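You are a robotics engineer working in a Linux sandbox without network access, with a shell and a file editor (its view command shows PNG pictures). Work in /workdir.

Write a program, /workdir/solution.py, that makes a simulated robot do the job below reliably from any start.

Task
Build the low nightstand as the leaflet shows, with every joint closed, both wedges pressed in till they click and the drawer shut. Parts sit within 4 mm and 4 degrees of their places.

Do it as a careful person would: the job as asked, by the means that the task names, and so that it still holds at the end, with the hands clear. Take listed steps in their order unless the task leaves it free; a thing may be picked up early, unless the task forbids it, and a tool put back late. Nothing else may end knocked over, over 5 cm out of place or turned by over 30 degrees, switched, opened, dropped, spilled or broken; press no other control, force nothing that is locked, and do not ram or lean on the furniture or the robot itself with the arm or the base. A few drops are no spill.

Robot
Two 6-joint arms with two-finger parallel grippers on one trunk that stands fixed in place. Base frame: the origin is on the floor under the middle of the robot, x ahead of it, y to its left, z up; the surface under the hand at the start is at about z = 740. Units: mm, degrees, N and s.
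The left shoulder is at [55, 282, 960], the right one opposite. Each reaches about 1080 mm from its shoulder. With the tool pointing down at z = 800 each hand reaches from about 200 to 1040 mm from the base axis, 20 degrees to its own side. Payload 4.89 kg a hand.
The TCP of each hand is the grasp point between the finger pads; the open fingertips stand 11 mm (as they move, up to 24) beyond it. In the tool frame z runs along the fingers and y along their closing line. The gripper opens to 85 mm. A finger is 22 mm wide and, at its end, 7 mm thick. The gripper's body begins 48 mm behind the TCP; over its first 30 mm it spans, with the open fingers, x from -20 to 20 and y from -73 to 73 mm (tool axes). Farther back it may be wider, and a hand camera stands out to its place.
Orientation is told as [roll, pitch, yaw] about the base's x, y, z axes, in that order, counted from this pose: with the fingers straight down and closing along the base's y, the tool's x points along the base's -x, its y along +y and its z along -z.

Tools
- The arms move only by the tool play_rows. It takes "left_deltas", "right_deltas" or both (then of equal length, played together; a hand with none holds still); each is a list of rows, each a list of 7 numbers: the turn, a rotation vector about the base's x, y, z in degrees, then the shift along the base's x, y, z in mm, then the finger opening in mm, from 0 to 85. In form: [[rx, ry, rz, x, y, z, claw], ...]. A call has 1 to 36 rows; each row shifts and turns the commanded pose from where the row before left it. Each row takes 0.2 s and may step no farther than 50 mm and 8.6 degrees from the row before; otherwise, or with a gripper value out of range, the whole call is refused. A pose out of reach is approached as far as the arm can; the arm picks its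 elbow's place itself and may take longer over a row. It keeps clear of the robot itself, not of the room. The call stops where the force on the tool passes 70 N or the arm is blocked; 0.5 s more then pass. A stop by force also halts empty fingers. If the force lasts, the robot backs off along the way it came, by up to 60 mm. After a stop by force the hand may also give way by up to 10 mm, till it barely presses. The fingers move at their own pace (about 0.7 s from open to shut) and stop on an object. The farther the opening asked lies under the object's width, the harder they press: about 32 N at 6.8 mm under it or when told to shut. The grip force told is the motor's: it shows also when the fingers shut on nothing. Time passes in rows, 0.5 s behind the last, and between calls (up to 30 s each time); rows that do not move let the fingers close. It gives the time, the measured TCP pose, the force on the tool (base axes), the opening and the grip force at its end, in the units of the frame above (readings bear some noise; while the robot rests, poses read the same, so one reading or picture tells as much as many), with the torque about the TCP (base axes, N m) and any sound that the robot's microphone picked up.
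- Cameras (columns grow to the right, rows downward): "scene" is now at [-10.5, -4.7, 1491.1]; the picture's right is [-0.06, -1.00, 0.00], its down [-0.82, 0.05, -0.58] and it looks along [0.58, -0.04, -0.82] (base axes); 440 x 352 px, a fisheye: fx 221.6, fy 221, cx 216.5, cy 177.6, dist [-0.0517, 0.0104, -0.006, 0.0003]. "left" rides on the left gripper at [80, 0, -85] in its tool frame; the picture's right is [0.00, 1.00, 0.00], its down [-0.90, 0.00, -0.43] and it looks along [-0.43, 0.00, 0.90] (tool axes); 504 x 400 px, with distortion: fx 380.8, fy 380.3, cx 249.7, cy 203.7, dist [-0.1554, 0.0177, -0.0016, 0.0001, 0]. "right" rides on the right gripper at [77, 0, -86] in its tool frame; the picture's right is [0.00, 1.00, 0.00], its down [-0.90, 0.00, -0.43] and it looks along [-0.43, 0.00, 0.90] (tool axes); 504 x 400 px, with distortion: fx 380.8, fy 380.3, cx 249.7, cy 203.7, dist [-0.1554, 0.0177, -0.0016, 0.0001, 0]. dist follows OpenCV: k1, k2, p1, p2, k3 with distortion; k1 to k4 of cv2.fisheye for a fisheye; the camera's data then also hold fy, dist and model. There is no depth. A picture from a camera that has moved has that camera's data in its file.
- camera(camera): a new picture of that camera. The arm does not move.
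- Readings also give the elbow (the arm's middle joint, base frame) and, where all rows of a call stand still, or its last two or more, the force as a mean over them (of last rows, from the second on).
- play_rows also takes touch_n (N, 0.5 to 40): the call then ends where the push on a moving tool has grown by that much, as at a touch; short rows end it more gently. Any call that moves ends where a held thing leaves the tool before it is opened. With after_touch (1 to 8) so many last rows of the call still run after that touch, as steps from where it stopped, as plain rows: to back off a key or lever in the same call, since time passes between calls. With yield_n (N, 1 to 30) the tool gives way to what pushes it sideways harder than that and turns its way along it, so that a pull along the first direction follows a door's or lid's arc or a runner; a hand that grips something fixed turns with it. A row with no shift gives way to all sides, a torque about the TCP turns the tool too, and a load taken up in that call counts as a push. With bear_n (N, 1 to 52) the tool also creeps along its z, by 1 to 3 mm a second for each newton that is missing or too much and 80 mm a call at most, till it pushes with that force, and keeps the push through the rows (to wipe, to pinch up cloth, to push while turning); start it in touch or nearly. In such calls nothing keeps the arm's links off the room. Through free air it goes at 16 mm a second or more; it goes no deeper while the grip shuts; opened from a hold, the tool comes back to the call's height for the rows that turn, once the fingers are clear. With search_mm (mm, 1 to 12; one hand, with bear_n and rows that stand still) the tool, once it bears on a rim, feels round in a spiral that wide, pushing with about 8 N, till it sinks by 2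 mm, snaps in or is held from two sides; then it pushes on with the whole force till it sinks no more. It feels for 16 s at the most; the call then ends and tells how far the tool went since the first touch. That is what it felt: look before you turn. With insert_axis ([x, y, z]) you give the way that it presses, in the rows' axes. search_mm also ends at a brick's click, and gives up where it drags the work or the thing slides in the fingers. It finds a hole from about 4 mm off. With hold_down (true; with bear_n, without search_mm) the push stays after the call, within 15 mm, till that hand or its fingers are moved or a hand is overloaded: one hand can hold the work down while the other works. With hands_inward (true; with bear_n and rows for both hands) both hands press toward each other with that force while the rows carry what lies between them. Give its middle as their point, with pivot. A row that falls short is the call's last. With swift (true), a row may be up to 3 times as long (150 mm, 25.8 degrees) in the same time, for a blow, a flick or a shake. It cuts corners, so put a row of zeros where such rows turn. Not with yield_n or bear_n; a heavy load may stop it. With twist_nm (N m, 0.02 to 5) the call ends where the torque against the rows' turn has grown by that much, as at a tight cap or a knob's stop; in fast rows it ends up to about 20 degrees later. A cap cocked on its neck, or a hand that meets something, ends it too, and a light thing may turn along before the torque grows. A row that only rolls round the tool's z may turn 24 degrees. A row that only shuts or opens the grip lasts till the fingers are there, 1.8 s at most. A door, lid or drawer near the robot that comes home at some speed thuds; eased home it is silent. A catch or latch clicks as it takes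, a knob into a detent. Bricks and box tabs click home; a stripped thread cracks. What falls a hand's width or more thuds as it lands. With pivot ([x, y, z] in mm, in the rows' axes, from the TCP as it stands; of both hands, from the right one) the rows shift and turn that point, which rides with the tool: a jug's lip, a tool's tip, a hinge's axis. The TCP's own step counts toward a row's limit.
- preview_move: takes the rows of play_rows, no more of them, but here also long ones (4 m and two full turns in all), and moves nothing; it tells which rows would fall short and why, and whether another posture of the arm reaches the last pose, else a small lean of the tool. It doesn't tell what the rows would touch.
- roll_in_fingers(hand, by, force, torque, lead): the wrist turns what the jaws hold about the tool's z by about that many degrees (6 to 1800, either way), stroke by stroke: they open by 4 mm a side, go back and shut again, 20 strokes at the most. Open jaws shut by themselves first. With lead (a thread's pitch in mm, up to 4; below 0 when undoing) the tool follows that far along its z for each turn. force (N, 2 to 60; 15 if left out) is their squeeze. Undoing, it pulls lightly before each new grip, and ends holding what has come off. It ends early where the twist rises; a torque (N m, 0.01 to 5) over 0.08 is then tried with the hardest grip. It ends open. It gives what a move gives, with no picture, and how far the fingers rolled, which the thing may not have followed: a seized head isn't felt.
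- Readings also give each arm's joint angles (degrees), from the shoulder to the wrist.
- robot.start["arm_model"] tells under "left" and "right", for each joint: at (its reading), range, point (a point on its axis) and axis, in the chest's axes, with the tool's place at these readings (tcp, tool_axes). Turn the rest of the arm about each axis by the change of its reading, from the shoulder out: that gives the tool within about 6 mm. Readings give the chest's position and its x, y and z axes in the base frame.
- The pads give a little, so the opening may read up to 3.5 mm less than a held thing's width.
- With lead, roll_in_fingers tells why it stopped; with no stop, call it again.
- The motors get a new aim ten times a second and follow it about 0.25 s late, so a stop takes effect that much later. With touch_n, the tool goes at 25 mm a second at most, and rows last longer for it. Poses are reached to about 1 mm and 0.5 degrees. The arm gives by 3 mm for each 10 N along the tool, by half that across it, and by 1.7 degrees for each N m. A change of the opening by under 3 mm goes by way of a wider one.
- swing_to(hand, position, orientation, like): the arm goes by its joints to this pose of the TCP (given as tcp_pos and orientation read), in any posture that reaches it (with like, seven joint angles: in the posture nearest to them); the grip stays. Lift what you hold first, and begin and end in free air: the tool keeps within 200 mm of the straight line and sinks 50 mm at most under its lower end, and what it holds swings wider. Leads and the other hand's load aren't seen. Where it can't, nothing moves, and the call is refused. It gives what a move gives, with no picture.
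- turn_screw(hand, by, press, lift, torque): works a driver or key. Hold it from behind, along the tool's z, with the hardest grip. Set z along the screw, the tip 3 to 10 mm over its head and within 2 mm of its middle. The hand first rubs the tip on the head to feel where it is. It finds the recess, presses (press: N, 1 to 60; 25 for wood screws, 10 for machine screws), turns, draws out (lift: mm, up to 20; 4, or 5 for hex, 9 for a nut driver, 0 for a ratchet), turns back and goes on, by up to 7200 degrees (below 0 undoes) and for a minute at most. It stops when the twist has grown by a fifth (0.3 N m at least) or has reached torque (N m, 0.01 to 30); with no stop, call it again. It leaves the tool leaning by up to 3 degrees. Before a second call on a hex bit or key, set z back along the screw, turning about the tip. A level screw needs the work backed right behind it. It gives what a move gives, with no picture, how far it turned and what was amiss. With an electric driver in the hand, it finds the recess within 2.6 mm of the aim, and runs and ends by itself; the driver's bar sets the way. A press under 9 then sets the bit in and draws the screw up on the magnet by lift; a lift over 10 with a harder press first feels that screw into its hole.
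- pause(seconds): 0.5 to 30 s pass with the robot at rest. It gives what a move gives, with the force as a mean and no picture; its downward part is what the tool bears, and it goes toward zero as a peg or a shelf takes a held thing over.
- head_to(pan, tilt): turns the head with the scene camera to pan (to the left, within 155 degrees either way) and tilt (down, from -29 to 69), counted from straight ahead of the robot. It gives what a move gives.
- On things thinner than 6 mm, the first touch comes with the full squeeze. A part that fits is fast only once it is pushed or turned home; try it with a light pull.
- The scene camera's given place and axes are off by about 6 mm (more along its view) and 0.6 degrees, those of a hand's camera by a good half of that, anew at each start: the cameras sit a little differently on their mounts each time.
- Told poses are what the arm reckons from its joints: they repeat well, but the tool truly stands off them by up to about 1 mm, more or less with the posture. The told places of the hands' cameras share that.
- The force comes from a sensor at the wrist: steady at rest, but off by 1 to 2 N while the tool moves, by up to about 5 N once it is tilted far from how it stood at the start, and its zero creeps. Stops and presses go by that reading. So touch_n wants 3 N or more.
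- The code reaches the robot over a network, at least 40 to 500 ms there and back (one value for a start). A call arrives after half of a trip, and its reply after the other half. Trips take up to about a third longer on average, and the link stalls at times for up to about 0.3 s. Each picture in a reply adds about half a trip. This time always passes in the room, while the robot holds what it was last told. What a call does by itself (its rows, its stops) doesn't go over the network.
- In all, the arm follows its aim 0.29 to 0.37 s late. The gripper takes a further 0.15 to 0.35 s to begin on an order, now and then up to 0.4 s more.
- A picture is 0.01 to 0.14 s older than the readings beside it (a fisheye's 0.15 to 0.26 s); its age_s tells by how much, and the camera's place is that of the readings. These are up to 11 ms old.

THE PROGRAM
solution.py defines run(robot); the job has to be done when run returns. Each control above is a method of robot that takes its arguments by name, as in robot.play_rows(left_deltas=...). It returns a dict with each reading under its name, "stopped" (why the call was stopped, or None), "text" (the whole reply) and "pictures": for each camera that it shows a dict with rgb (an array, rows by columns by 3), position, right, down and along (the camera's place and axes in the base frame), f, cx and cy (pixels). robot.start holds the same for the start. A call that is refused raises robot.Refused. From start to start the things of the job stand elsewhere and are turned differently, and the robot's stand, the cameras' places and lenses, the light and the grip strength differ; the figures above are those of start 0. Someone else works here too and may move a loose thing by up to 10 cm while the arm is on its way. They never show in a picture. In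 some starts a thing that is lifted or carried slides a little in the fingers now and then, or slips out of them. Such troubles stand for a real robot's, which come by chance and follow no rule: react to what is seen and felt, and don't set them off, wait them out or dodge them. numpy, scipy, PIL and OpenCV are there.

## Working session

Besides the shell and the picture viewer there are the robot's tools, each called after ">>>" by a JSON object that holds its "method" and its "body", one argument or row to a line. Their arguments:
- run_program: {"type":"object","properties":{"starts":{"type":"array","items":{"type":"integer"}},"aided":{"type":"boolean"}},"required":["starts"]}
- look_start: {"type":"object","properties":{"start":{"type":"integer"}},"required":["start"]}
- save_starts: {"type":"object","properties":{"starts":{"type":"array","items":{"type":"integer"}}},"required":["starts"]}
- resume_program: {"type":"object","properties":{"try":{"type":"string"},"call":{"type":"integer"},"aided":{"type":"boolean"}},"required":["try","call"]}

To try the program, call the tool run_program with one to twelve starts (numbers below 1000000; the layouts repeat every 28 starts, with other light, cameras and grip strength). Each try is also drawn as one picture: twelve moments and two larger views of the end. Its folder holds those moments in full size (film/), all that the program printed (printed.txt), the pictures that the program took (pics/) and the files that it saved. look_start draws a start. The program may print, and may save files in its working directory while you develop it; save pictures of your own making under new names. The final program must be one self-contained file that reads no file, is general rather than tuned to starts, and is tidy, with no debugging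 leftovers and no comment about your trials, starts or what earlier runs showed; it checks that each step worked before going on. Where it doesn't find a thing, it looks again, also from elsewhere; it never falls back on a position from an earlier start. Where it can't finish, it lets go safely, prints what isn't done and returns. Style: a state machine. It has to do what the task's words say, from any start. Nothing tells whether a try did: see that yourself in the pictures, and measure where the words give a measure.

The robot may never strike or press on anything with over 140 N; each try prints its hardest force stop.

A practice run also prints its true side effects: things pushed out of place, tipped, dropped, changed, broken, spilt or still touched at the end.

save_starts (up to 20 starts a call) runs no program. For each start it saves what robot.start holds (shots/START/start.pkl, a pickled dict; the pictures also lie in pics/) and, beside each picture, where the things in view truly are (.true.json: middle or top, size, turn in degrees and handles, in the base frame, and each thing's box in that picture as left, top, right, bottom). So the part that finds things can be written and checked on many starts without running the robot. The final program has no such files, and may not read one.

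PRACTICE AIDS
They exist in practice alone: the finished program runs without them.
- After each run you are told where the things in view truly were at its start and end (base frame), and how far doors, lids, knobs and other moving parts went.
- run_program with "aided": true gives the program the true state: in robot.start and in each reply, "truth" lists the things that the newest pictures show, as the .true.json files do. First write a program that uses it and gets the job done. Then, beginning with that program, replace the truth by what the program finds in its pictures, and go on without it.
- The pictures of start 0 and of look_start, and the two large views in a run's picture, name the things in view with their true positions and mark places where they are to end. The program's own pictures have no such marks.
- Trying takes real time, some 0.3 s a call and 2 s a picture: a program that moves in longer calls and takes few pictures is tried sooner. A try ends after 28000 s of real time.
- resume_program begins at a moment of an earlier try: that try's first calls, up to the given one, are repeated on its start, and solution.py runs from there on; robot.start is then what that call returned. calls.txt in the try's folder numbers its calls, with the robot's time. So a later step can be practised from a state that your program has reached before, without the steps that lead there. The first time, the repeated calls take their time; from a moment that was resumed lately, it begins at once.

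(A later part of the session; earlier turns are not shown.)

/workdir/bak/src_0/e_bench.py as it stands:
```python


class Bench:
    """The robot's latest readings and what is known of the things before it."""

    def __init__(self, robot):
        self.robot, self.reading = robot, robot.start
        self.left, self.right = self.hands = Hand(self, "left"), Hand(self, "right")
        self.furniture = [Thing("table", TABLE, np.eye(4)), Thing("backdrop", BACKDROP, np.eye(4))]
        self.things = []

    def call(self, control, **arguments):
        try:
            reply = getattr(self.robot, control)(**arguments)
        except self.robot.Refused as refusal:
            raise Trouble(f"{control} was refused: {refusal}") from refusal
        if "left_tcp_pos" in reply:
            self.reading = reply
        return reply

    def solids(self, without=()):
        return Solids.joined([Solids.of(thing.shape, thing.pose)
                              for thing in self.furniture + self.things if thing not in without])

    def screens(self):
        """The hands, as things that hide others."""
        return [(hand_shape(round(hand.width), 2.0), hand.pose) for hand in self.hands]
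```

```bash
cd /workdir; cat src/e_bench.py src/f_finding.py src/g_grasps.py
```

```text
class Bench:
    """The robot's hands and what is known of the things before them."""

    def __init__(self, robot):
        self.robot = robot
        self.left, self.right = self.hands = Hand(self, "left"), Hand(self, "right")
        self.furniture = [Thing("table", TABLE, np.eye(4)), Thing("backdrop", BACKDROP, np.eye(4))]
        self.things, self.base = [], None

    def call(self, control, **arguments):
        try:
            reply = getattr(self.robot, control)(**arguments)
        except self.robot.Refused as refusal:
            raise Trouble(f"{control} was refused: {refusal}") from refusal
        if "left_tcp_pos" in reply:
            for hand in self.hands:
                hand.read(reply)
        return reply

    def solids(self, without=()):
        return Solids.joined([Solids.of(thing.shape, thing.pose)
                              for thing in self.furniture + self.things if thing not in without])

    def loose(self, shape=None):
        """The parts that are not yet built in."""
        return [thing for thing in self.things if thing.shape not in (BASE, RACK, WEDGE_BLOCK)
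                and thing.carrier is not self.base and shape in (None, thing.shape)]


# ---------------------------------------------------------------------------
# Finding the parts
# ---------------------------------------------------------------------------
OVERVIEWS = {   # where the hand cameras look: target, distance, elevation, azimuth
    "left": [((850, -60, 760), 360, 45, -20), ((880, 50, 770), 430, 55, -65), ((900, 150, 790), 430, 65, -10),
             ((900, 200, 800), 420, 40, -20), ((880, 380, 780), 400, 55, 65), ((920, 400, 780), 450, 65, 0)],
    "right": [((940, -110, 760), 450, 62, 15), ((900, -200, 760), 380, 55, 70), ((920, -350, 760), 430, 70, 0),
              ((920, -560, 760), 450, 68, 0), ((900, -480, 760), 380, 55, -70), ((920, -380, 760), 360, 35, -10)]}
UNSEEN = Shape([(700, 1200, -740, 553, TABLE_Z, 850), (770, 1030, 130, 370, TABLE_Z, 985)])
MIDDLE_ZONE, RIGHT_ZONE, LEFT_ZONE = ((880, -100), 190), ((930, -470), 240), ((910, 270), 240)
KIT = [   # name, shape, how it is laid out, how high above the table, and where it is looked for first
    ("wedge block", WEDGE_BLOCK, np.eye(3), 0, MIDDLE_ZONE),
    ("left side arm", LEFT_ARM, turn(Y * 90) @ turn(Z * -90), 0, RIGHT_ZONE),
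    ("right side arm", RIGHT_ARM, turn(Y * 90) @ turn(Z * 90), 0, RIGHT_ZONE),
    *[("post", POST, turn(Y * -90) @ turn(Z * 180), 0, RIGHT_ZONE)] * 2,
    ("top panel", PANEL, turn(X * 90) @ turn(Z * -90), 6, LEFT_ZONE),
    ("drawer", DRAWER, turn(Z * -90), 0, LEFT_ZONE),
    *[("back board", BOARD, turn(Z * 90), 6, LEFT_ZONE)] * 3]
WEDGE_SLOTS = shift(0, 30, 8), shift(0, -30, 8)
SOME_YAWS, ALL_YAWS = np.arange(-40, 41, 2), np.arange(0, 360, 3)
NUDGES = [np.array([x, y, 0, 0, 0, 0]) for x in (-6, 0, 6) for y in (-6, 0, 6) if x or y]
SLIDES = [np.array([x, 0, z, 0, angle, 0]) for x in (-7, 0, 7) for z in (-7, 0, 7) for angle in (-10, -4, 0, 4, 10)]


class Lost(Trouble):
    """A thing is not where it was thought to be."""

    def __init__(self, thing):
        super().__init__(thing)
        self.thing = thing

    def __str__(self):
        return f"the {self.thing.name} is not where it was"


def looking_at(hand, target, distance, elevation, azimuth):
    """The tool pose from which the hand's camera looks at the target."""
    tool = tool_at((0, 0, 0), 64.5 - elevation, azimuth)
    camera = tool @ hand.mount
    return moved(tool, np.array(target) - distance * camera[:3, 2] - camera[:3, 3])


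def vantages(hand, target, distances, elevations=(12, 32, 52, 72)):
    """Free tool poses from which the hand's camera looks at the target."""
    outward = np.degrees(np.arctan2(*(target - hand.arm.shoulder * hand.arm.mirror)[1::-1]))
    tools = np.array([looking_at(hand, target, distance, elevation, outward + azimuth)
                      for distance in distances for elevation in elevations for azimuth in range(-90, 91, 30)])
    return tools[hand.space().tool_clearance(tools) >= SAFE_GAP]


def look_into(question, hands, good_enough, most, distances=(210, 300, 420)):
    """Takes views from where they tell most, till the question's doubt is small enough or they add little."""
    views = []
    choices = [(hand, tool) for hand in hands for tool in vantages(hand, question.points.mean(0), distances)]
    while choices and len(views) < most and question.doubt() > good_enough:
        doubts = np.array([question.doubt(hand.view_from(tool)) for hand, tool in choices])
        best = int(np.argmin(doubts * [1 + gap(tool, hand.pose)[0] / 5000 for hand, tool in choices]))
        if doubts[best] > 0.9 * question.doubt():
            break
        hand, tool = choices.pop(best)
        try:
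            if hand.other in hands:
                hand.other.park()
            hand.travel(tool)
        except NoWay:
            continue
        views.append(hand.look())
        question.add(views[-1])
    return views


def confirm(views, thing, spread, least_count=12):
    """Fits a thing to the views, which must show it."""
    before, held = thing.pose, isinstance(thing.carrier, Hand)
    count, share = refit(views, thing, spread, views[0].hand.bench.things, SLIDES if held else NUDGES)
    if share < SHOWN or count < least_count:
        thing.pose = before
        raise Lost(thing)


def confirm_all(views, spreads):
    """Fits several things to the views together."""
    things, before = views[0].hand.bench.things, {thing: thing.local for thing in spreads}
    fit(views, spreads, things, (6, 4, 3, 2, 1.5))
    for thing, spread in spreads.items():
        count, share = support(views, [thing], things)
        if share < WELL_SHOWN and count > 12:
            thing.local = before[thing]
            confirm(views, thing, spread)
    fit(views, spreads, things)


def recognise(views, thing, others, zone, rests, yaws, spread=RESTING):
    """Searches the views for a thing that lies within the zone (middle, reach) in one of the ways (rotation,
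    height of the surface). Gives it the best pose found, and tells whether that shows well enough."""
    shape, (middle, reach) = thing.shape, zone
    grid = np.array([(middle[0] + x * reach, middle[1] + y * reach, TABLE_Z) for x in (-0.7, 0, 0.7) for y in (-0.7, 0, 0.7)])
    views = [view for view in views if view.sees(grid, []).sum() > 2]
    if not views:
        return False
    plan = Plan(views, middle, reach + norm(shape.high - shape.low) / 2 + 4, others)
    best, before = (0.0, None), thing.pose
    for rotation, surface in rests:
        for _, pose in plan.candidates(shape, rotation, surface, yaws, 4):
            thing.pose = pose
            fit(views, {thing: spread}, others + [thing], (5, 3, 2, 1.5))
            count, share = support(views, [thing], others + [thing])
            if share > SHOWN and count * (share - 0.45) > best[0] and not intrudes(thing, others):
                best = count * (share - 0.45), thing.pose
    thing.pose = before if best[1] is None else best[1]
    return best[1] is not None


def intrudes(thing, others):
    """Whether a thing would reach into another."""
    return any(Solids.of(thing.shape, thing.pose).clearance(Solids.of(other.shape, other.pose), 1)[0] < -3
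               for other in others)


def overview(bench):
    views = []
    for hand in bench.hands:
        for aim in OVERVIEWS[hand.side]:
            try:
                hand.travel(looking_at(hand, *aim), 85)
            except NoWay:
                continue
            views.append(hand.look())
        hand.park()
    return views


def survey(bench):
    """Looks over the table, finds the kit on it, and learns from the base how the cameras sit."""
    bench.things = [Thing("unseen things", UNSEEN, np.eye(4))]
    views = overview(bench)
    bench.base = base = Thing("base", BASE, np.eye(4))
    views.sort(key=lambda view: norm(view.project(np.array([*MIDDLE_ZONE[0], TABLE_Z]))[0] - view.centre))
    if not any(recognise([view], base, [], MIDDLE_ZONE, [(np.eye(3), TABLE_Z)], SOME_YAWS) for view in views[:4]):
        raise Trouble("the base is not to be seen")
    things = [base]
    fit([view for view in views if view.sees(base.middle[None], [])[0]], {base: RESTING}, things, (12, 9, 6, 4, 3, 2), True)
    fit(views, {}, [], (1,))
    for name, shape, rotation, height, zone in KIT:
        thing = Thing(name, shape, np.eye(4))
        if not (recognise(views, thing, things, zone, [(rotation, TABLE_Z + height)], SOME_YAWS)
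                or recognise_anywhere(views, thing, things)):
            raise Trouble(f"a {name} is not to be seen")
        things.append(thing)
    block, panel = [next(thing for thing in things if thing.shape is shape) for shape in (WEDGE_BLOCK, PANEL)]
    things += [Thing("wedge", WEDGE, block.pose @ slot) for slot in WEDGE_SLOTS]
    things.append(Thing("rack", RACK, shift(*panel.middle[:2], TABLE_Z) @ spin(Z, heading(panel.pose @ spin(Z, 90)))
                        @ shift(y=-PANEL_SLOT)))
    fit(views, dict.fromkeys(things, RESTING), things, calibrate=True)
    bench.things = things


def ways_to_lie(thing, others, zone):
    """The (rotation, surface) ways in which a thing may lie within the zone."""
    surfaces = [TABLE_Z] + [TABLE_Z + BASE.high[2] for other in others if other.shape is BASE
                            and norm(other.middle[:2] - zone[0]) < zone[1] + 150]
    return [(rotation, surface) for rotation, _ in thing.shape.rests for surface in surfaces]


def recognise_anywhere(views, thing, others):
    zones = [((x, y), 170) for x in (850, 1100) for y in range(-580, 500, 330)]
    return any(recognise(views, thing, others, zone, ways_to_lie(thing, others, zone), ALL_YAWS) for zone in zones)


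def look_around(bench, zone, others, count, taken=()):
    """Further views of a zone of the table, from as different sides as can be."""
    (x, y), reach = zone
    steps = np.linspace(-reach, reach, 7)
    grid = np.array([(x + dx, y + dy, TABLE_Z + 15) for dx in steps for dy in steps])
    screens, views = [(thing.shape, thing.pose) for thing in others], list(taken)
    choices = [(hand, tool, hand.view_from(tool)) for hand in bench.hands if not hand.load
               for tool in vantages(hand, np.array([x, y, TABLE_Z]), (340, 440), (40, 58, 76))]
    seen = {view: view.sees(grid, screens) for view in views + [choice[2] for choice in choices]}

    def gain(choice):
        unlike = min([norm(choice[2].pose[:3, 2] - view.pose[:3, 2]) for view in views] + [0.6])
        return (seen[choice[2]] / (1 + sum(seen[view] for view in views))).sum() * (0.3 + unlike)

    while choices and len(views) < len(taken) + count:
        hand, tool, _ = choices.pop(int(np.argmax([gain(choice) for choice in choices])))
        try:
            hand.other.park()
            hand.travel(tool, 85)
        except NoWay:
            continue
        views.append(hand.look())
        seen[views[-1]] = views[-1].sees(grid, screens)
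    return views


def find_again(bench, thing, reach=120):
    """Looks for a thing about where it was last, and then all over the table."""
    known = bench.things
    others = [other for other in known if thing not in (other, other.carrier)]
    (x, y, _), size = thing.middle, norm(thing.shape.high - thing.shape.low) / 2
    zone, heights = ((x, y), reach), np.concatenate([place(t.pose, t.shape.corners)[:, 2] for t in known if t not in others])
    unseen = Shape([(x - reach - size, x + reach + size, y - reach - size, y + reach + size, TABLE_Z,
                     min(heights.max(), TABLE_Z + np.ptp(heights) + BASE.high[2]))])
    bench.things = others + [Thing("unseen things", unseen, np.eye(4))]
    try:
        views = look_around(bench, ((x, y), reach + size / 2), others, 3)
        if recognise(views, thing, others, zone, [(thing.pose[:3, :3], heights.min())], ALL_YAWS):
            return
        views = look_around(bench, ((x, y), reach + size), others, 2, views)
        if recognise(views, thing, others, zone, ways_to_lie(thing, others, zone), ALL_YAWS):
            return
        if not recognise_anywhere(views + overview(bench), thing, others):
            raise Lost(thing)
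    finally:
        bench.things = known


def survey_base(bench, spread):
    """Finds the base and its posts from two sides."""
    base = bench.base
    posts = [thing for thing in bench.things if thing.carrier is base and thing.shape is POST]
    views = look_into(Question({base: spread}, bench.things, place(base.pose, BASE.corners)), bench.hands, 0, 2, (380, 470))
    if not views:
        raise Lost(base)
    confirm(views, base, spread)
    fit(views, {base: SETTLED, **dict.fromkeys(posts, SEATED)}, bench.things)


# ---------------------------------------------------------------------------
# Grasps
# ---------------------------------------------------------------------------
DENSITY = 7.3e-6      # N/mm3
PAD_TWIST = 230.0     # N mm that the whole pads hold about their closing line
BACK_OFF, LIFT = 50.0, 40.0
FINGER_GAP = 8.0      # the least that the fingers are opened beyond a part's width


class Grasps:
    """Tool poses in a part's frame, from clamps: (closing axis, box whose two faces the pads press)."""

    def __init__(self, shape, clamps, spacing, farthest=65.0, least_cover=0.3):
        self.shape, self.clamps = shape, [(axis, np.sort(np.reshape(box, (3, 2)))) for axis, box in clamps]
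        found = [self._from_clamp(*clamp, spacing, farthest, least_cover) for clamp in self.clamps]
        self.poses, self.widths, self.covers, self.twists = [np.concatenate(column) for column in zip(*found)]
        self.margins = np.full(len(self.poses), 2.5)

    def _contacts(self, poses, axis, box):
        """The share of the pads that lies on a clamp, and a vector that, dotted with the upward direction
        in the part's frame, gives the share of their hold that the part's weight takes up by twisting."""
        tip = tip_reach(np.ptp(box[axis]))
        pad = np.array([(x * PAD_WIDTH, 0, tip - z * PAD_LENGTH, 1)
                        for x in np.linspace(-0.42, 0.42, 6) for z in np.linspace(0.04, 0.96, 13)])
        points = (poses @ pad.T)[:, :3]
        touching = ((points > box[:, :1]) & (points < box[:, 1:])).all(1, keepdims=True) + 1e-6
        covers, centres = touching.mean((1, 2)), (points * touching).sum(2) / touching.sum(2)
        moments = np.cross(poses[:, :3, 1], self.shape.centroid - centres) * DENSITY * self.shape.volume
        return covers, moments / (PAD_TWIST * np.sqrt(np.maximum(covers, 0.1)))[:, None]

    def _from_clamp(self, axis, box, spacing, farthest, least_cover):
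        width = float(np.ptp(box[axis]))
        b, c = np.delete(np.eye(3), axis, 0)
        grid = [np.unique(np.clip(middle + np.arange(-20, 21) * step, low + 3, high - 3))
                for middle, step, (low, high) in zip(self.shape.centroid, spacing, box)]
        grid[axis] = [box[axis].mean()]
        spots = np.array(list(itertools.product(*grid)))
        spots = spots[norm(np.delete(spots - self.shape.centroid, axis, 1), axis=1) <= farthest]
        poses = np.array([frame(np.column_stack([np.cross(y, z), y, z]), spot - (tip_reach(width) - 9) * z)
                          for z in [np.cos(a) * b + np.sin(a) * c for a in np.radians(np.arange(0, 360, 15))]
                          for y in (np.cross(b, c), np.cross(c, b)) for spot in spots])
        covers, twists = self._contacts(poses, axis, box)
        keep = covers >= least_cover
        part = Solids.of(self.shape, np.eye(4))
        for spare, back, least in ((1, 0, 0.0), (FINGER_GAP, 0, 2.0), (FINGER_GAP, 20, 2.0), (FINGER_GAP, 45, 2.0)):
            tools = poses[keep] @ shift(z=-back)
            hand, camera = [Solids.of(shape, tools) for shape in (hand_shape(round(width + spare)), CAMERA_SHAPE)]
            keep[keep] = (hand.clearance(part, 3) >= least) & (camera.clearance(part, 8) >= 6)
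        return poses[keep], np.full(keep.sum(), width), covers[keep], twists[keep]

    def with_held(self, part):
        """These grasps and, as the last, the very one in which the part is held."""
        pose, extended = inv(part.local)[None], copy.copy(self)
        contacts = [self._contacts(pose, axis, box) for axis, box in self.clamps if abs(pose[0, axis, 1]) > 0.7]
        covers, twists = max(contacts, key=lambda contact: contact[0][0])
        for name, last in zip(("poses", "widths", "covers", "twists", "margins"),
                              (pose, [part.clamped], covers, twists, [0.0])):
            setattr(extended, name, np.concatenate([getattr(self, name), last]))
        return extended

    @property
    def flaws(self):
        """The cost that each grasp has wherever it is used."""
        return 2 * (1 - self.covers) + np.minimum(norm(self.twists, axis=1), 1) ** 2

    def reach_costs(self, arm, chosen, poses):
        """The joint angles and a cost for each of the part's poses and each chosen grasp, whatever is in the way."""
        joints, slack = arm.joints((poses[:, None] @ self.poses[chosen]).reshape(-1, 4, 4))
        slack, strain = slack.reshape(len(poses), -1), np.abs(poses[:, 2, :3] @ self.twists[chosen].T)
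        margins = self.margins[chosen]
        costs = np.maximum(14 - slack, 0) / 7 + 2 * strain ** 2
        costs[(slack < margins - 1) | (strain > 0.9 - 0.1 * margins)] = np.inf
        return joints.reshape(len(poses), -1, 6), costs

    def costs(self, arm, among, poses, obstacles):
        """For each grasp among those marked, the cost of holding the part so at all of the poses and of
        letting go at the first; infinite where that cannot be done."""
        chosen, out = np.flatnonzero(among), np.full(len(among), np.inf)
        if not len(chosen):
            return out
        joints, costs = self.reach_costs(arm, chosen, np.array(poses))
        backed, slack = arm.joints(poses[0] @ self.poses[chosen] @ shift(z=-BACK_OFF))
        joints, costs = np.concatenate([joints, backed[None]]), costs.max(0)
        costs[(slack < 0) | (np.ptp(joints, axis=0).max(1) > 90)] = np.inf
        for width, (stage, at) in itertools.product(np.unique(self.widths[chosen]), enumerate(joints)):
            rows = np.flatnonzero(np.isfinite(costs) & (self.widths[chosen] == width))
            if len(rows):
                gaps = Space(arm, obstacles, width + FINGER_GAP * (stage in (0, len(poses)))).clearance(at[rows], 10)
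                if stage < len(poses):
                    own = Solids.joined(arm.links(at[rows])).clearance(Solids.of(self.shape, poses[stage]), 15)
                    gaps = np.minimum(gaps, own - 5)
                costs[rows] += np.where(gaps < self.margins[chosen[rows]], np.inf, (10 - gaps) ** 2 / 50 / (1 + stage))
        out[chosen] = costs
        return out


ARM_CLAMPS = [(1, (-60, 15, -17, 17, 0, 28)), (1, (-140, -60, -17, 9, 0, 28)), (1, (-216, -140, -17, 17, 0, 28)),
              (2, (-211, -20, -1, 17, -10, 28))]


@functools.lru_cache(None)
def grasps_of(shape):
    if shape is POST:
        return Grasps(shape, [(axis, (-15, 15, -17, 17, 0, 270)) for axis in (0, 1)], (6, 7, 12), 75, 0.4)
    if shape is BOARD:
        return Grasps(shape, [(0, shape.boxes[0])], (1, 12, 9), 115)
    if shape in (RIGHT_ARM, LEFT_ARM):
        axes, boxes = zip(*ARM_CLAMPS)
        return Grasps(shape, list(zip(axes, boxes if shape is RIGHT_ARM else mirrored(boxes))), (6, 3, 3), 62)
    if shape is WEDGE:
        return Grasps(shape, [(axis, shape.boxes[0]) for axis in (0, 1)], (9, 6, 3), least_cover=0.12)
    if shape is PANEL:
        return Grasps(shape, [(2, shape.boxes[0])], (10, 15, 1), 116, 0.8)
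    return Grasps(shape, [(0, (-18, 0, -150, 150, 0, 99.5))], (1, 8, 6), 60, 0.8)
```

```bash
cd /workdir; cat src/h_planning.py src/i_handling.py
```

```text
# ---------------------------------------------------------------------------
# Planning how a part gets into the grasp that its joint needs
# ---------------------------------------------------------------------------
REGRASP_COST = 3.0
Regrasp = collections.namedtuple("Regrasp", "hold station taken")   # taken: the other hand's grasp in a hand-over
HAND_BALLS = np.array([(0, 18, 8, 14), (0, -18, 8, 14), (0, 26, -22, 18), (0, -26, -22, 18), (0, 40, -62, 30),
                       (0, -40, -62, 30), (0, 0, -100, 42), (0, 0, -170, 45), (84, 0, -99, 30)], float)


def best_of(costs):
    """The (hand, grasp) indices of the least cost."""
    return tuple(map(int, np.unravel_index(costs.argmin(), costs.shape)))


class Transfer:
    """The ways to hold one part, as arrays of costs with a row for each hand and a column for each grasp."""

    def __init__(self, bench, part):
        self.bench, self.part, self.held = bench, part, isinstance(part.carrier, Hand)
        self.grasps = grasps_of(part.shape).with_held(part) if self.held else grasps_of(part.shape)
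        self.obstacles = bench.solids([part])
        self.any = np.zeros((2, len(self.grasps.poses)))

    def along(self, poses, among):
        """The costs of holding the part at all the poses, for the holds whose cost so far is finite."""
        return np.array([self.grasps.costs(hand.arm, np.isfinite(row), poses, self.obstacles)
                         for hand, row in zip(self.bench.hands, among)])

    def lifting(self, pose, among):
        return self.along([pose, moved(pose, LIFT * Z)], among)

    def later(self, stations):
        """Where the part, put at these stations, will be when it is taken again."""
        return stations

    lifting_later = lifting

    def present(self):
        """The holds that are to be had without a regrasp."""
        if not self.held:
            return self.lifting(self.part.pose, self.any) + self.grasps.flaws
        holds = self.any + np.inf
        holds[self.bench.hands.index(self.part.carrier), -1] = self.grasps.flaws[-1]
        return holds

    def _clear(self, poses, least, obstacles=None):
        return np.concatenate([Solids.of(self.part.shape, chunk).clearance(obstacles or self.obstacles, least + 1) >= least
                               for chunk in np.array_split(poses, len(poses) // 500 + 1)])

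    def resting_places(self):
        """Poses in which the part could be put down, on the table or on the base."""
        shape, random, count = self.part.shape, np.random.default_rng(1), 14000
        spots = np.column_stack([random.uniform(TABLE.low[0] + 45, 980, count),
                                 random.uniform(TABLE.low[1] + 80, TABLE.high[1] - 80, count), np.full(count, TABLE_Z)])
        spots[:1000] = place(self.bench.base.pose, random.uniform(-1, 1, (1000, 3)) * (70, 90, 0) + BASE.high[2] * Z)
        rests = np.array([shape.lying(rotation, np.zeros(3)) for rotation, steadiness in shape.rests if steadiness > 14])
        poses = np.tile(np.eye(4), (count, 1, 1))
        poses[:, :3, :3], poses[:, :3, 3] = turn(np.outer(random.uniform(0, 360, count), Z)), spots
        poses = poses @ rests[random.integers(len(rests), size=count)]
        return poses[(spots[:, 0] > TABLE.low[0] + 40) & self._clear(shift(z=14) @ poses, 12)]

    def meeting_places(self):
        """Poses over the table in which the part could pass from hand to hand."""
        random, count = np.random.default_rng(2), 2500
        rotations = (turn(np.outer(random.uniform(0, 90, count), Z)) @ turn(np.outer(random.choice([0, 0, 30, 45], count), Y))
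                     @ Rotation.create_group("O").as_matrix()[random.integers(24, size=count)])
        poses = np.tile(np.eye(4), (count, 1, 1))
        poses[:, :3, :3] = rotations
        poses[:, :3, 3] = (random.uniform((TABLE.low[0] + 90, -200, TABLE_Z + 130), (900, 150, TABLE_Z + 320), (count, 3))
                           - rotations @ self.part.shape.centroid)
        return poses[self._clear(poses, 30)]

    def _bounds(self, stations, holds, resting):
        """For each station and hand, about the least that one of the holds costs there."""
        bounds, random = np.full((len(stations), 2), np.inf), np.random.default_rng(3)
        for side, hand in enumerate(self.bench.hands):
            chosen = np.flatnonzero(np.isfinite(holds[side]))
            chosen = chosen[np.argsort(holds[side, chosen] + random.uniform(0, 2.5, len(chosen)))[:160]]
            for rows in np.array_split(np.arange(len(stations)), len(stations) // 600 + 1) if len(chosen) else ():
                joints, costs = self.grasps.reach_costs(hand.arm, chosen, stations[rows])
                if resting:
                    reached = np.isfinite(costs)
                    wrists = hand.arm.wrists(joints[reached])
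                    low = (wrists[..., 2] < TABLE_Z + np.array([63, 46])) & (wrists[..., 0] > TABLE.low[0] - 50)
                    costs[reached] += np.where(low.any(1), np.inf, 0)
                    costs[self._lowest(stations[rows], chosen) < 2] = np.inf
                bounds[rows, side] = (costs + holds[side, chosen]).min(1)
        return bounds

    def _lowest(self, stations, chosen):
        """How far the hand stays above the surface on which the part rests."""
        ups, which = np.unique(stations[:, 2, :3].round(4), axis=0, return_inverse=True)
        lowest = np.zeros((len(ups), len(chosen)))
        for column, grasp in enumerate(chosen):
            hand = np.vstack([hand_shape(round(self.grasps.widths[grasp] + FINGER_GAP)).corners, CAMERA_SHAPE.corners])
            lowest[:, column] = (place(self.grasps.poses[grasp], hand) @ ups.T).min(0)
        return (lowest - (self.part.shape.corners @ ups.T).min(0)[:, None])[which.ravel()]

    def _by_setting_down(self, station, holds, wanted):
        before = holds + self.lifting(station, holds)
        if np.isfinite(before).any():
            yield best_of(before), before.min() + self.lifting_later(station, wanted)

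    def _by_handing_over(self, station, holds, wanted):
        grasps, before = self.grasps, holds + self.along([station], holds)
        after = self.along([station], wanted + before.min(1)[::-1, None])
        for side, giver in enumerate(self.bench.hands):
            given, taken = np.flatnonzero(np.isfinite(before[side])), np.flatnonzero(np.isfinite(after[1 - side]))
            if not len(given) or not len(taken):
                continue
            balls = [(grasps.poses[rows, :3, :3] @ HAND_BALLS[:, :3].T + grasps.poses[rows, :3, 3:]).astype(np.float32)
                     for rows in (given, taken)]
            overlap = np.array([(HAND_BALLS[:, 3] + HAND_BALLS[:, 3:] - norm(ball[:, :, None] - balls[1][:, :, None],
                                                                         axis=1)).max((1, 2)) for ball in balls[0]])
            pairs = before[side, given, None] + (after + wanted)[1 - side, taken] + 0.2 * np.maximum(overlap + 8, 0)
            joints = giver.other.arm.joints(station @ grasps.poses[taken])[0]
            for grasp in given[np.argsort(pairs.min(1))[:2]]:
                body = giver.solids(giver.arm.joints((station @ grasps.poses[grasp])[None])[0][0],
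                                    grasps.widths[grasp] + FINGER_GAP)
                gaps = Space(giver.other.arm, body, grasps.widths[taken].max() + FINGER_GAP).clearance(joints, 25)
                costs = self.any + np.inf
                costs[1 - side, taken] = (before[side, grasp] + after[1 - side, taken]
                                          + np.where(gaps < 6, np.inf, (25 - gaps) ** 2 / 300))
                yield (side, int(grasp)), costs

    def regrasps(self, holds, wanted, widely=False, kinds=(True, False)):
        """The costs of the wanted holds that one regrasp leads to, and for each that regrasp.
        Either the best is sought, or widely for many."""
        reached, moves, wanted = self.any + np.inf, {}, wanted + self.grasps.flaws
        if self.held:
            wanted[:, -1] = np.inf
        for resting in kinds:
            stations = self.resting_places if resting else self.meeting_places
            detours = REGRASP_COST + norm(stations[:, :3, :3] @ self.part.shape.middle + stations[:, :3, 3]
                                          - self.part.middle, axis=1) / 800
            before, after = self._bounds(stations, holds, resting), self._bounds(self.later(stations), wanted, resting)
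            bounds = detours + (before.min(1) + after.min(1) if resting else (before + after[:, ::-1]).min(1))
            order = np.argsort(bounds + np.random.default_rng(4).uniform(0, 6 if widely else 0.8, len(bounds)))
            found = 0
            for at in order[np.isfinite(bounds[order])][:150]:
                way = self._by_setting_down if resting else self._by_handing_over
                for hold, costs in way(stations[at], holds, wanted):
                    costs = costs + detours[at] + self.grasps.flaws
                    for key in map(tuple, np.argwhere(costs < reached).tolist()):
                        moves[key] = Regrasp(hold, stations[at], None if resting else key[1])
                    reached, found = np.minimum(reached, costs), found + np.isfinite(costs).any()
                if found >= (30 if widely else 12):
                    break
        return reached, moves

    def first_step(self, wanted):
        """The hold to begin with and the regrasp to follow it, with no station if none is needed.
        None if two regrasps do not lead to a wanted hold."""
        holds = self.present()
        if not np.isfinite(holds).any() or not np.isfinite(wanted).any():
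            return None
        step, cost = Regrasp(best_of(holds + wanted), None, None), (holds + wanted).min()
        if cost > holds.min() + (wanted + self.grasps.flaws).min() + REGRASP_COST + 1:
            once, moves = self.regrasps(holds, wanted)
            if (once + wanted).min() < cost:
                step, cost = moves[best_of(once + wanted)], (once + wanted).min()
        if not np.isfinite(cost):
            some = np.random.default_rng(5).random(self.any.shape) < 700 / self.any.shape[1]
            once, moves = self.regrasps(holds, np.where(some, 0, np.inf), True)
            twice, later = self.regrasps(once, wanted)
            step = moves[later[best_of(twice + wanted)].hold] if later else None
        return step

    def _top_spot(self):
        """A spot near the part's middle where fingertips from above meet its top."""
        shape, pose, steps = self.part.shape, self.part.pose, np.arange(-30, 31, 3.0)
        levels = np.unique(place(pose, shape.corners)[:, 2].round()) - 1
        columns = np.stack(np.meshgrid(*(place(pose, shape.centroid)[:2, None] + steps), levels, indexing="ij"), -1)
        filled = shape.distance(place(inv(pose), columns.reshape(-1, 3))).reshape(columns.shape[:3]) < 0
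        tops = (columns[..., 2] * filled).max(2).astype(np.float32)
        highest = (tops >= cv2.dilate(tops, np.ones((9, 9)))) & (tops > 0)
        merits = cv2.GaussianBlur(highest.astype(np.float32), (0, 0), 2) - np.hypot(steps, steps[:, None]) / 100
        i, j = best_of(np.where(highest, -merits, np.inf))
        return np.array([*columns[i, j, 0, :2], tops[i, j] + 1])

    def pull(self):
        """A hand, its pose with the shut fingers over the part, and the shift that slides the part to where it can be grasped."""
        shape, pose, spot, best = self.part.shape, self.part.pose, self._top_spot(), (np.inf, None)
        for hand in self.bench.hands:
            outward = np.degrees(np.arctan2(*(spot - hand.arm.shoulder * hand.arm.mirror)[1::-1]))
            tools = [moved(tool_at(spot, lean, outward, roll) @ shift(z=-tip_reach(0)), 8 * Z)
                     for lean in (0, 15, 30, 42) for roll in (0, 180)]
            for aside, length in itertools.product(range(-90, 91, 18), (50, 100, 150, 210)):
                by = turn(Z * (outward + aside)) @ (-length * X)
                shares = np.linspace(0, 1, 6)
                poses = np.array([moved(pose, share * by + 15 * Z) for share in shares])
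                gaps = Solids.of(shape, poses).clearance(self.obstacles, 12)
                inside = (np.abs(place(poses[-1], shape.centroid) - TABLE.middle) < (TABLE.high - TABLE.low) / 2 - 70)[:2]
                if gaps.min() < min(gaps[0], 12) - 1 or not inside.all():
                    continue
                space = Space(hand.arm, self.obstacles, 0)
                tool = next((tool for tool in tools if space.tool_clearance(
                    [moved(tool, share * by) for share in shares] + [moved(tool, LIFT * Z)], 6).min() > 4), None)
                if tool is not None:
                    cost = min((self.lifting(moved(pose, by), self.any) + self.grasps.flaws).min() + length / 300,
                               30 - length / 50 * np.cos(np.radians(aside)))
                    best = min(best, (cost, (hand, tool, by)), key=lambda entry: entry[0])
        return best[1]


# ---------------------------------------------------------------------------
# Planning how the base is towed to where the arms reach all of the nightstand
# ---------------------------------------------------------------------------
SITE = shift(TABLE.low[0] + 88, -352, TABLE_Z) @ spin(Z, -63)
FRICTION_ARM = 165.0   # the torque that turns the base on the table, over the force that slides it (mm)


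def at_site(base):
    distance, angle = gap(base.pose, SITE)
    return distance < 16 and angle < 4


def towing_path(bench, post):
    """Poses of the base on a way to the site along which it trails after the post, with little torque on that."""
    ends = np.array([(*pose[:2, 3], heading(pose)) for pose in (bench.base.pose, SITE)])
    fixed = Solids.joined([Solids.of(thing.shape, thing.pose) for thing in bench.things if thing.shape in (RACK, WEDGE_BLOCK)])

    def poses_of(states):
        return np.array([shift(x, y, TABLE_Z) @ spin(Z, angle) for x, y, angle in states])

    def misfits(inner):
        states = np.vstack([ends[0], inner.reshape(-1, 3), ends[1]])
        steps = np.diff(states, axis=0) * (1, 1, np.radians(FRICTION_ARM))
        halfway, lengths = poses_of((states[1:] + states[:-1]) / 2), norm(steps, axis=1) + 0.1
        levers = halfway[:, :3, :3] @ post.local[:3, 3]
        torques = (FRICTION_ARM * steps[:, 2] - levers[:, 0] * steps[:, 1] + levers[:, 1] * steps[:, 0]) / lengths
        gaps = Solids.of(BASE, np.concatenate([halfway, poses_of(states[1:-1])])).clearance(fixed, 22)
        return np.concatenate([torques / 30, lengths / 30, (22 - gaps) / 4])

    inner = least_squares(misfits, np.linspace(*ends, 10)[1:-1].ravel(), max_nfev=60).x
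    return [bench.base.pose, *poses_of([*inner.reshape(-1, 3), ends[1]])]


def rides(poses, shape):
    """Which of the poses have the shape resting on the base rather than on the table."""
    return (poses[..., 2, :3] @ shape.corners.T).min(-1) + poses[..., 2, 3] > TABLE_Z + BASE.high[2] / 2


class Clearing(Transfer):
    """The ways to put a part aside, or on the base, so that this can be towed along a path."""

    def __init__(self, bench, part, path):
        super().__init__(bench, part)
        self.ride = path[-1] @ inv(path[0])
        stations, riding = self.resting_places, rides(self.resting_places, part.shape)
        free = riding | self._clear(stations, 20, Solids.joined([Solids.of(BASE, pose) for pose in path]))
        around = bench.solids([thing for thing in bench.things if thing is part or bench.base in (thing, thing.carrier)])
        for pose in path:
            free[riding] &= self._clear(pose @ inv(path[0]) @ stations[riding], 15, around)
        self.resting_places = stations[free]
        bench.base.pose = path[-1]
        self.afterwards = Transfer(bench, part)
        bench.base.pose = path[0]

    def later(self, stations):
        return np.where(rides(stations, self.part.shape)[..., None, None], self.ride @ stations, stations)

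    def lifting_later(self, pose, among):
        return self.afterwards.lifting(self.later(pose), among)

    def aside(self, joint):
        """The hold and the station, if possible one from which the part can go straight to its joint."""
        base, before, holds = self.bench.base, self.bench.base.pose, self.present()
        base.pose = self.ride @ before
        wanted = joint.costs(self.afterwards, self.any).min(0)
        base.pose = before
        for goal in (wanted, self.any):
            once, moves = self.regrasps(holds, goal, kinds=[True])
            if moves:
                return moves[best_of(once + goal)]
        return None


def towing_hold(bench, post, path):
    """The hand and the grasp on the post for towing the base along the path."""
    grasps, base = grasps_of(POST), bench.base
    low = np.where(grasps.poses[:, 2, 3] < 140, grasps.poses[:, 2, 3] / 100, np.inf)
    costs = np.tile(low + 4 * (1 - grasps.covers), (2, 1))
    for pose, beside in zip(path[::-1], [path[-2], *path[:0:-1]]):
        base.pose = pose
        for row, hand in zip(costs, bench.hands):
            row += grasps.costs(hand.arm, np.isfinite(row), [post.pose], bench.solids([post])) / 4
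            row += grasps.costs(hand.arm, np.isfinite(row), [post.pose, beside @ post.local], Solids.of(TABLE, np.eye(4))) / 20
    if not np.isfinite(costs).any():
        raise Trouble("there is no hold by which to tow the base")
    side, grasp = best_of(costs)
    return bench.hands[side], grasps.poses[grasp], grasps.widths[grasp]


# ---------------------------------------------------------------------------
# Picking up, putting down and passing on
# ---------------------------------------------------------------------------
def roomy_opening(hand, tool, width, without=()):
    """The widest of a few openings with which the fingers can go to the tool pose or leave it."""
    tools = [tool @ shift(z=-back) for back in (0, 15, 30)]
    for spare in (26, 16):
        obstacles = hand.bench.solids(without)
        if Space(hand.arm, obstacles, width + spare).tool_clearance(tools, 5).min() >= 3:
            return width + spare
    return width + FINGER_GAP


def take(hand, part, grasp, width, spread=SETTLED):
    """Closes the hand on a part, after a last look at it."""
    opening = roomy_opening(hand, part.pose @ grasp, width)
    hand.travel(part.pose @ grasp @ shift(z=-BACK_OFF), opening)
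    confirm([hand.look()], part, spread)
    tool = part.pose @ grasp
    if gap(hand.pose, tool @ shift(z=-BACK_OFF))[0] > 3:
        hand.glide(tool @ shift(z=-BACK_OFF), 8)
    hand.glide(tool, 8, touch_n=12)
    hand.grip(0)
    if not width - 4 < hand.width < width + 2.5:
        raise Trouble(f"the {hand.side} hand did not get hold of the {part.name}")
    part.clamped, part.held_width = width, hand.width


def attach(hand, part, grasp):
    """Notes that a part goes with the hand from now on; the pads have centred it and squared it up."""
    off = inv(hand.pose) @ part.pose @ grasp
    part.carrier, hand.load = hand, part
    part.local = small_move(np.append(off[:3, 3], turn_vector(off[:3, :3])) * (1, 0, 1, 0, 1, 0)) @ inv(grasp)


def pick_up(hand, part, grasp, width):
    take(hand, part, grasp, width)
    attach(hand, part, grasp)
    hand.glide(moved(hand.pose, LIFT * Z), 8)
    check_hold(hand)


def check_hold(hand):
    """Looks how the part sits between the pads."""
    view = hand.look()
    confirm([view], hand.load, HELD, 0)
    return view


def let_go(hand, carrier=None):
    """Opens the hand and draws it back from the part."""
    part = hand.load
    part.pass_to(carrier)
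    hand.load = None
    withdraw(hand, part.clamped)


def withdraw(hand, width):
    hand.grip(roomy_opening(hand, hand.pose, width))
    hand.glide(hand.pose @ shift(z=-BACK_OFF), 12)


def set_down(hand, pose):
    part = hand.load
    hand.travel(hand.tool_for(moved(pose, LIFT * Z)))
    check_hold(hand)
    hand.glide(hand.tool_for(moved(pose, 12 * Z)), 8)
    if not hand.line(hand.tool_for(moved(pose, -8 * Z)), 3, touch_n=4):
        raise Trouble(f"the {part.name} met no surface")
    part.pose = pose
    let_go(hand)
    confirm([hand.look()], part, SETTLED)


def hand_over(giver, pose, grasp, width):
    part, taker = giver.load, giver.other
    giver.travel(giver.tool_for(pose))
    check_hold(giver)
    given = part.clamped
    take(taker, part, grasp, width, (4, 2, 4, 1, 3, 1))
    giver.load = None
    attach(taker, part, grasp)
    withdraw(giver, given)
    giver.park()
    check_hold(taker)


def pull_nearer(hand, part, tool, by):
    """Slides a part over the table under the fingertips."""
    grasp = inv(part.pose) @ tool
    hand.travel(moved(tool, LIFT * Z), 0)
    confirm([hand.look()], part, SETTLED)
    hand.glide(part.pose @ grasp, 8)
    if not hand.line(moved(hand.pose, -18 * Z), 3, touch_n=4):
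        raise Lost(part)
    before = hand.pose
    hand.line(moved(hand.pose, by), 8, bear_n=9, insert_axis=[0, 0, -1])
    part.pose = moved(part.pose, (hand.pose - before)[:3, 3] * (1, 1, 0))
    hand.glide(moved(hand.pose, LIFT * Z), 10)
    confirm([hand.look()], part, RESTING)


def tow(bench, post, path):
    """Draws the base along the path by one of its posts, with whatever lies on it."""
    base = bench.base
    riders = [part for part in bench.loose() if rides(part.pose, part.shape)]
    try:
        for part in riders:
            part.pass_to(base)
        hand, grasp, width = towing_hold(bench, post, path)
        hand.other.park()
        take(hand, post, grasp, width, SEATED)
        hold = inv(base.pose) @ moved(hand.pose, 1.5 * Z)
        counts = [int(gap(a @ hold, b @ hold)[0] / 10 + gap(a, b)[1] / 3) + 1 for a, b in zip(path, path[1:])]
        stopped = hand.play([blend(a, b, (i + 1) / count) @ hold
                             for a, b, count in zip(path, path[1:], counts) for i in range(count)])
        reached = hand.pose @ inv(hold)
        base.pose = shift(*reached[:2, 3], TABLE_Z) @ spin(Z, heading(reached))
        withdraw(hand, width)
        survey_base(bench, RESTING)
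    finally:
        for part in riders:
            part.pass_to(None)
    if stopped:
        raise Trouble(f"towing the base was stopped: {stopped}")
```

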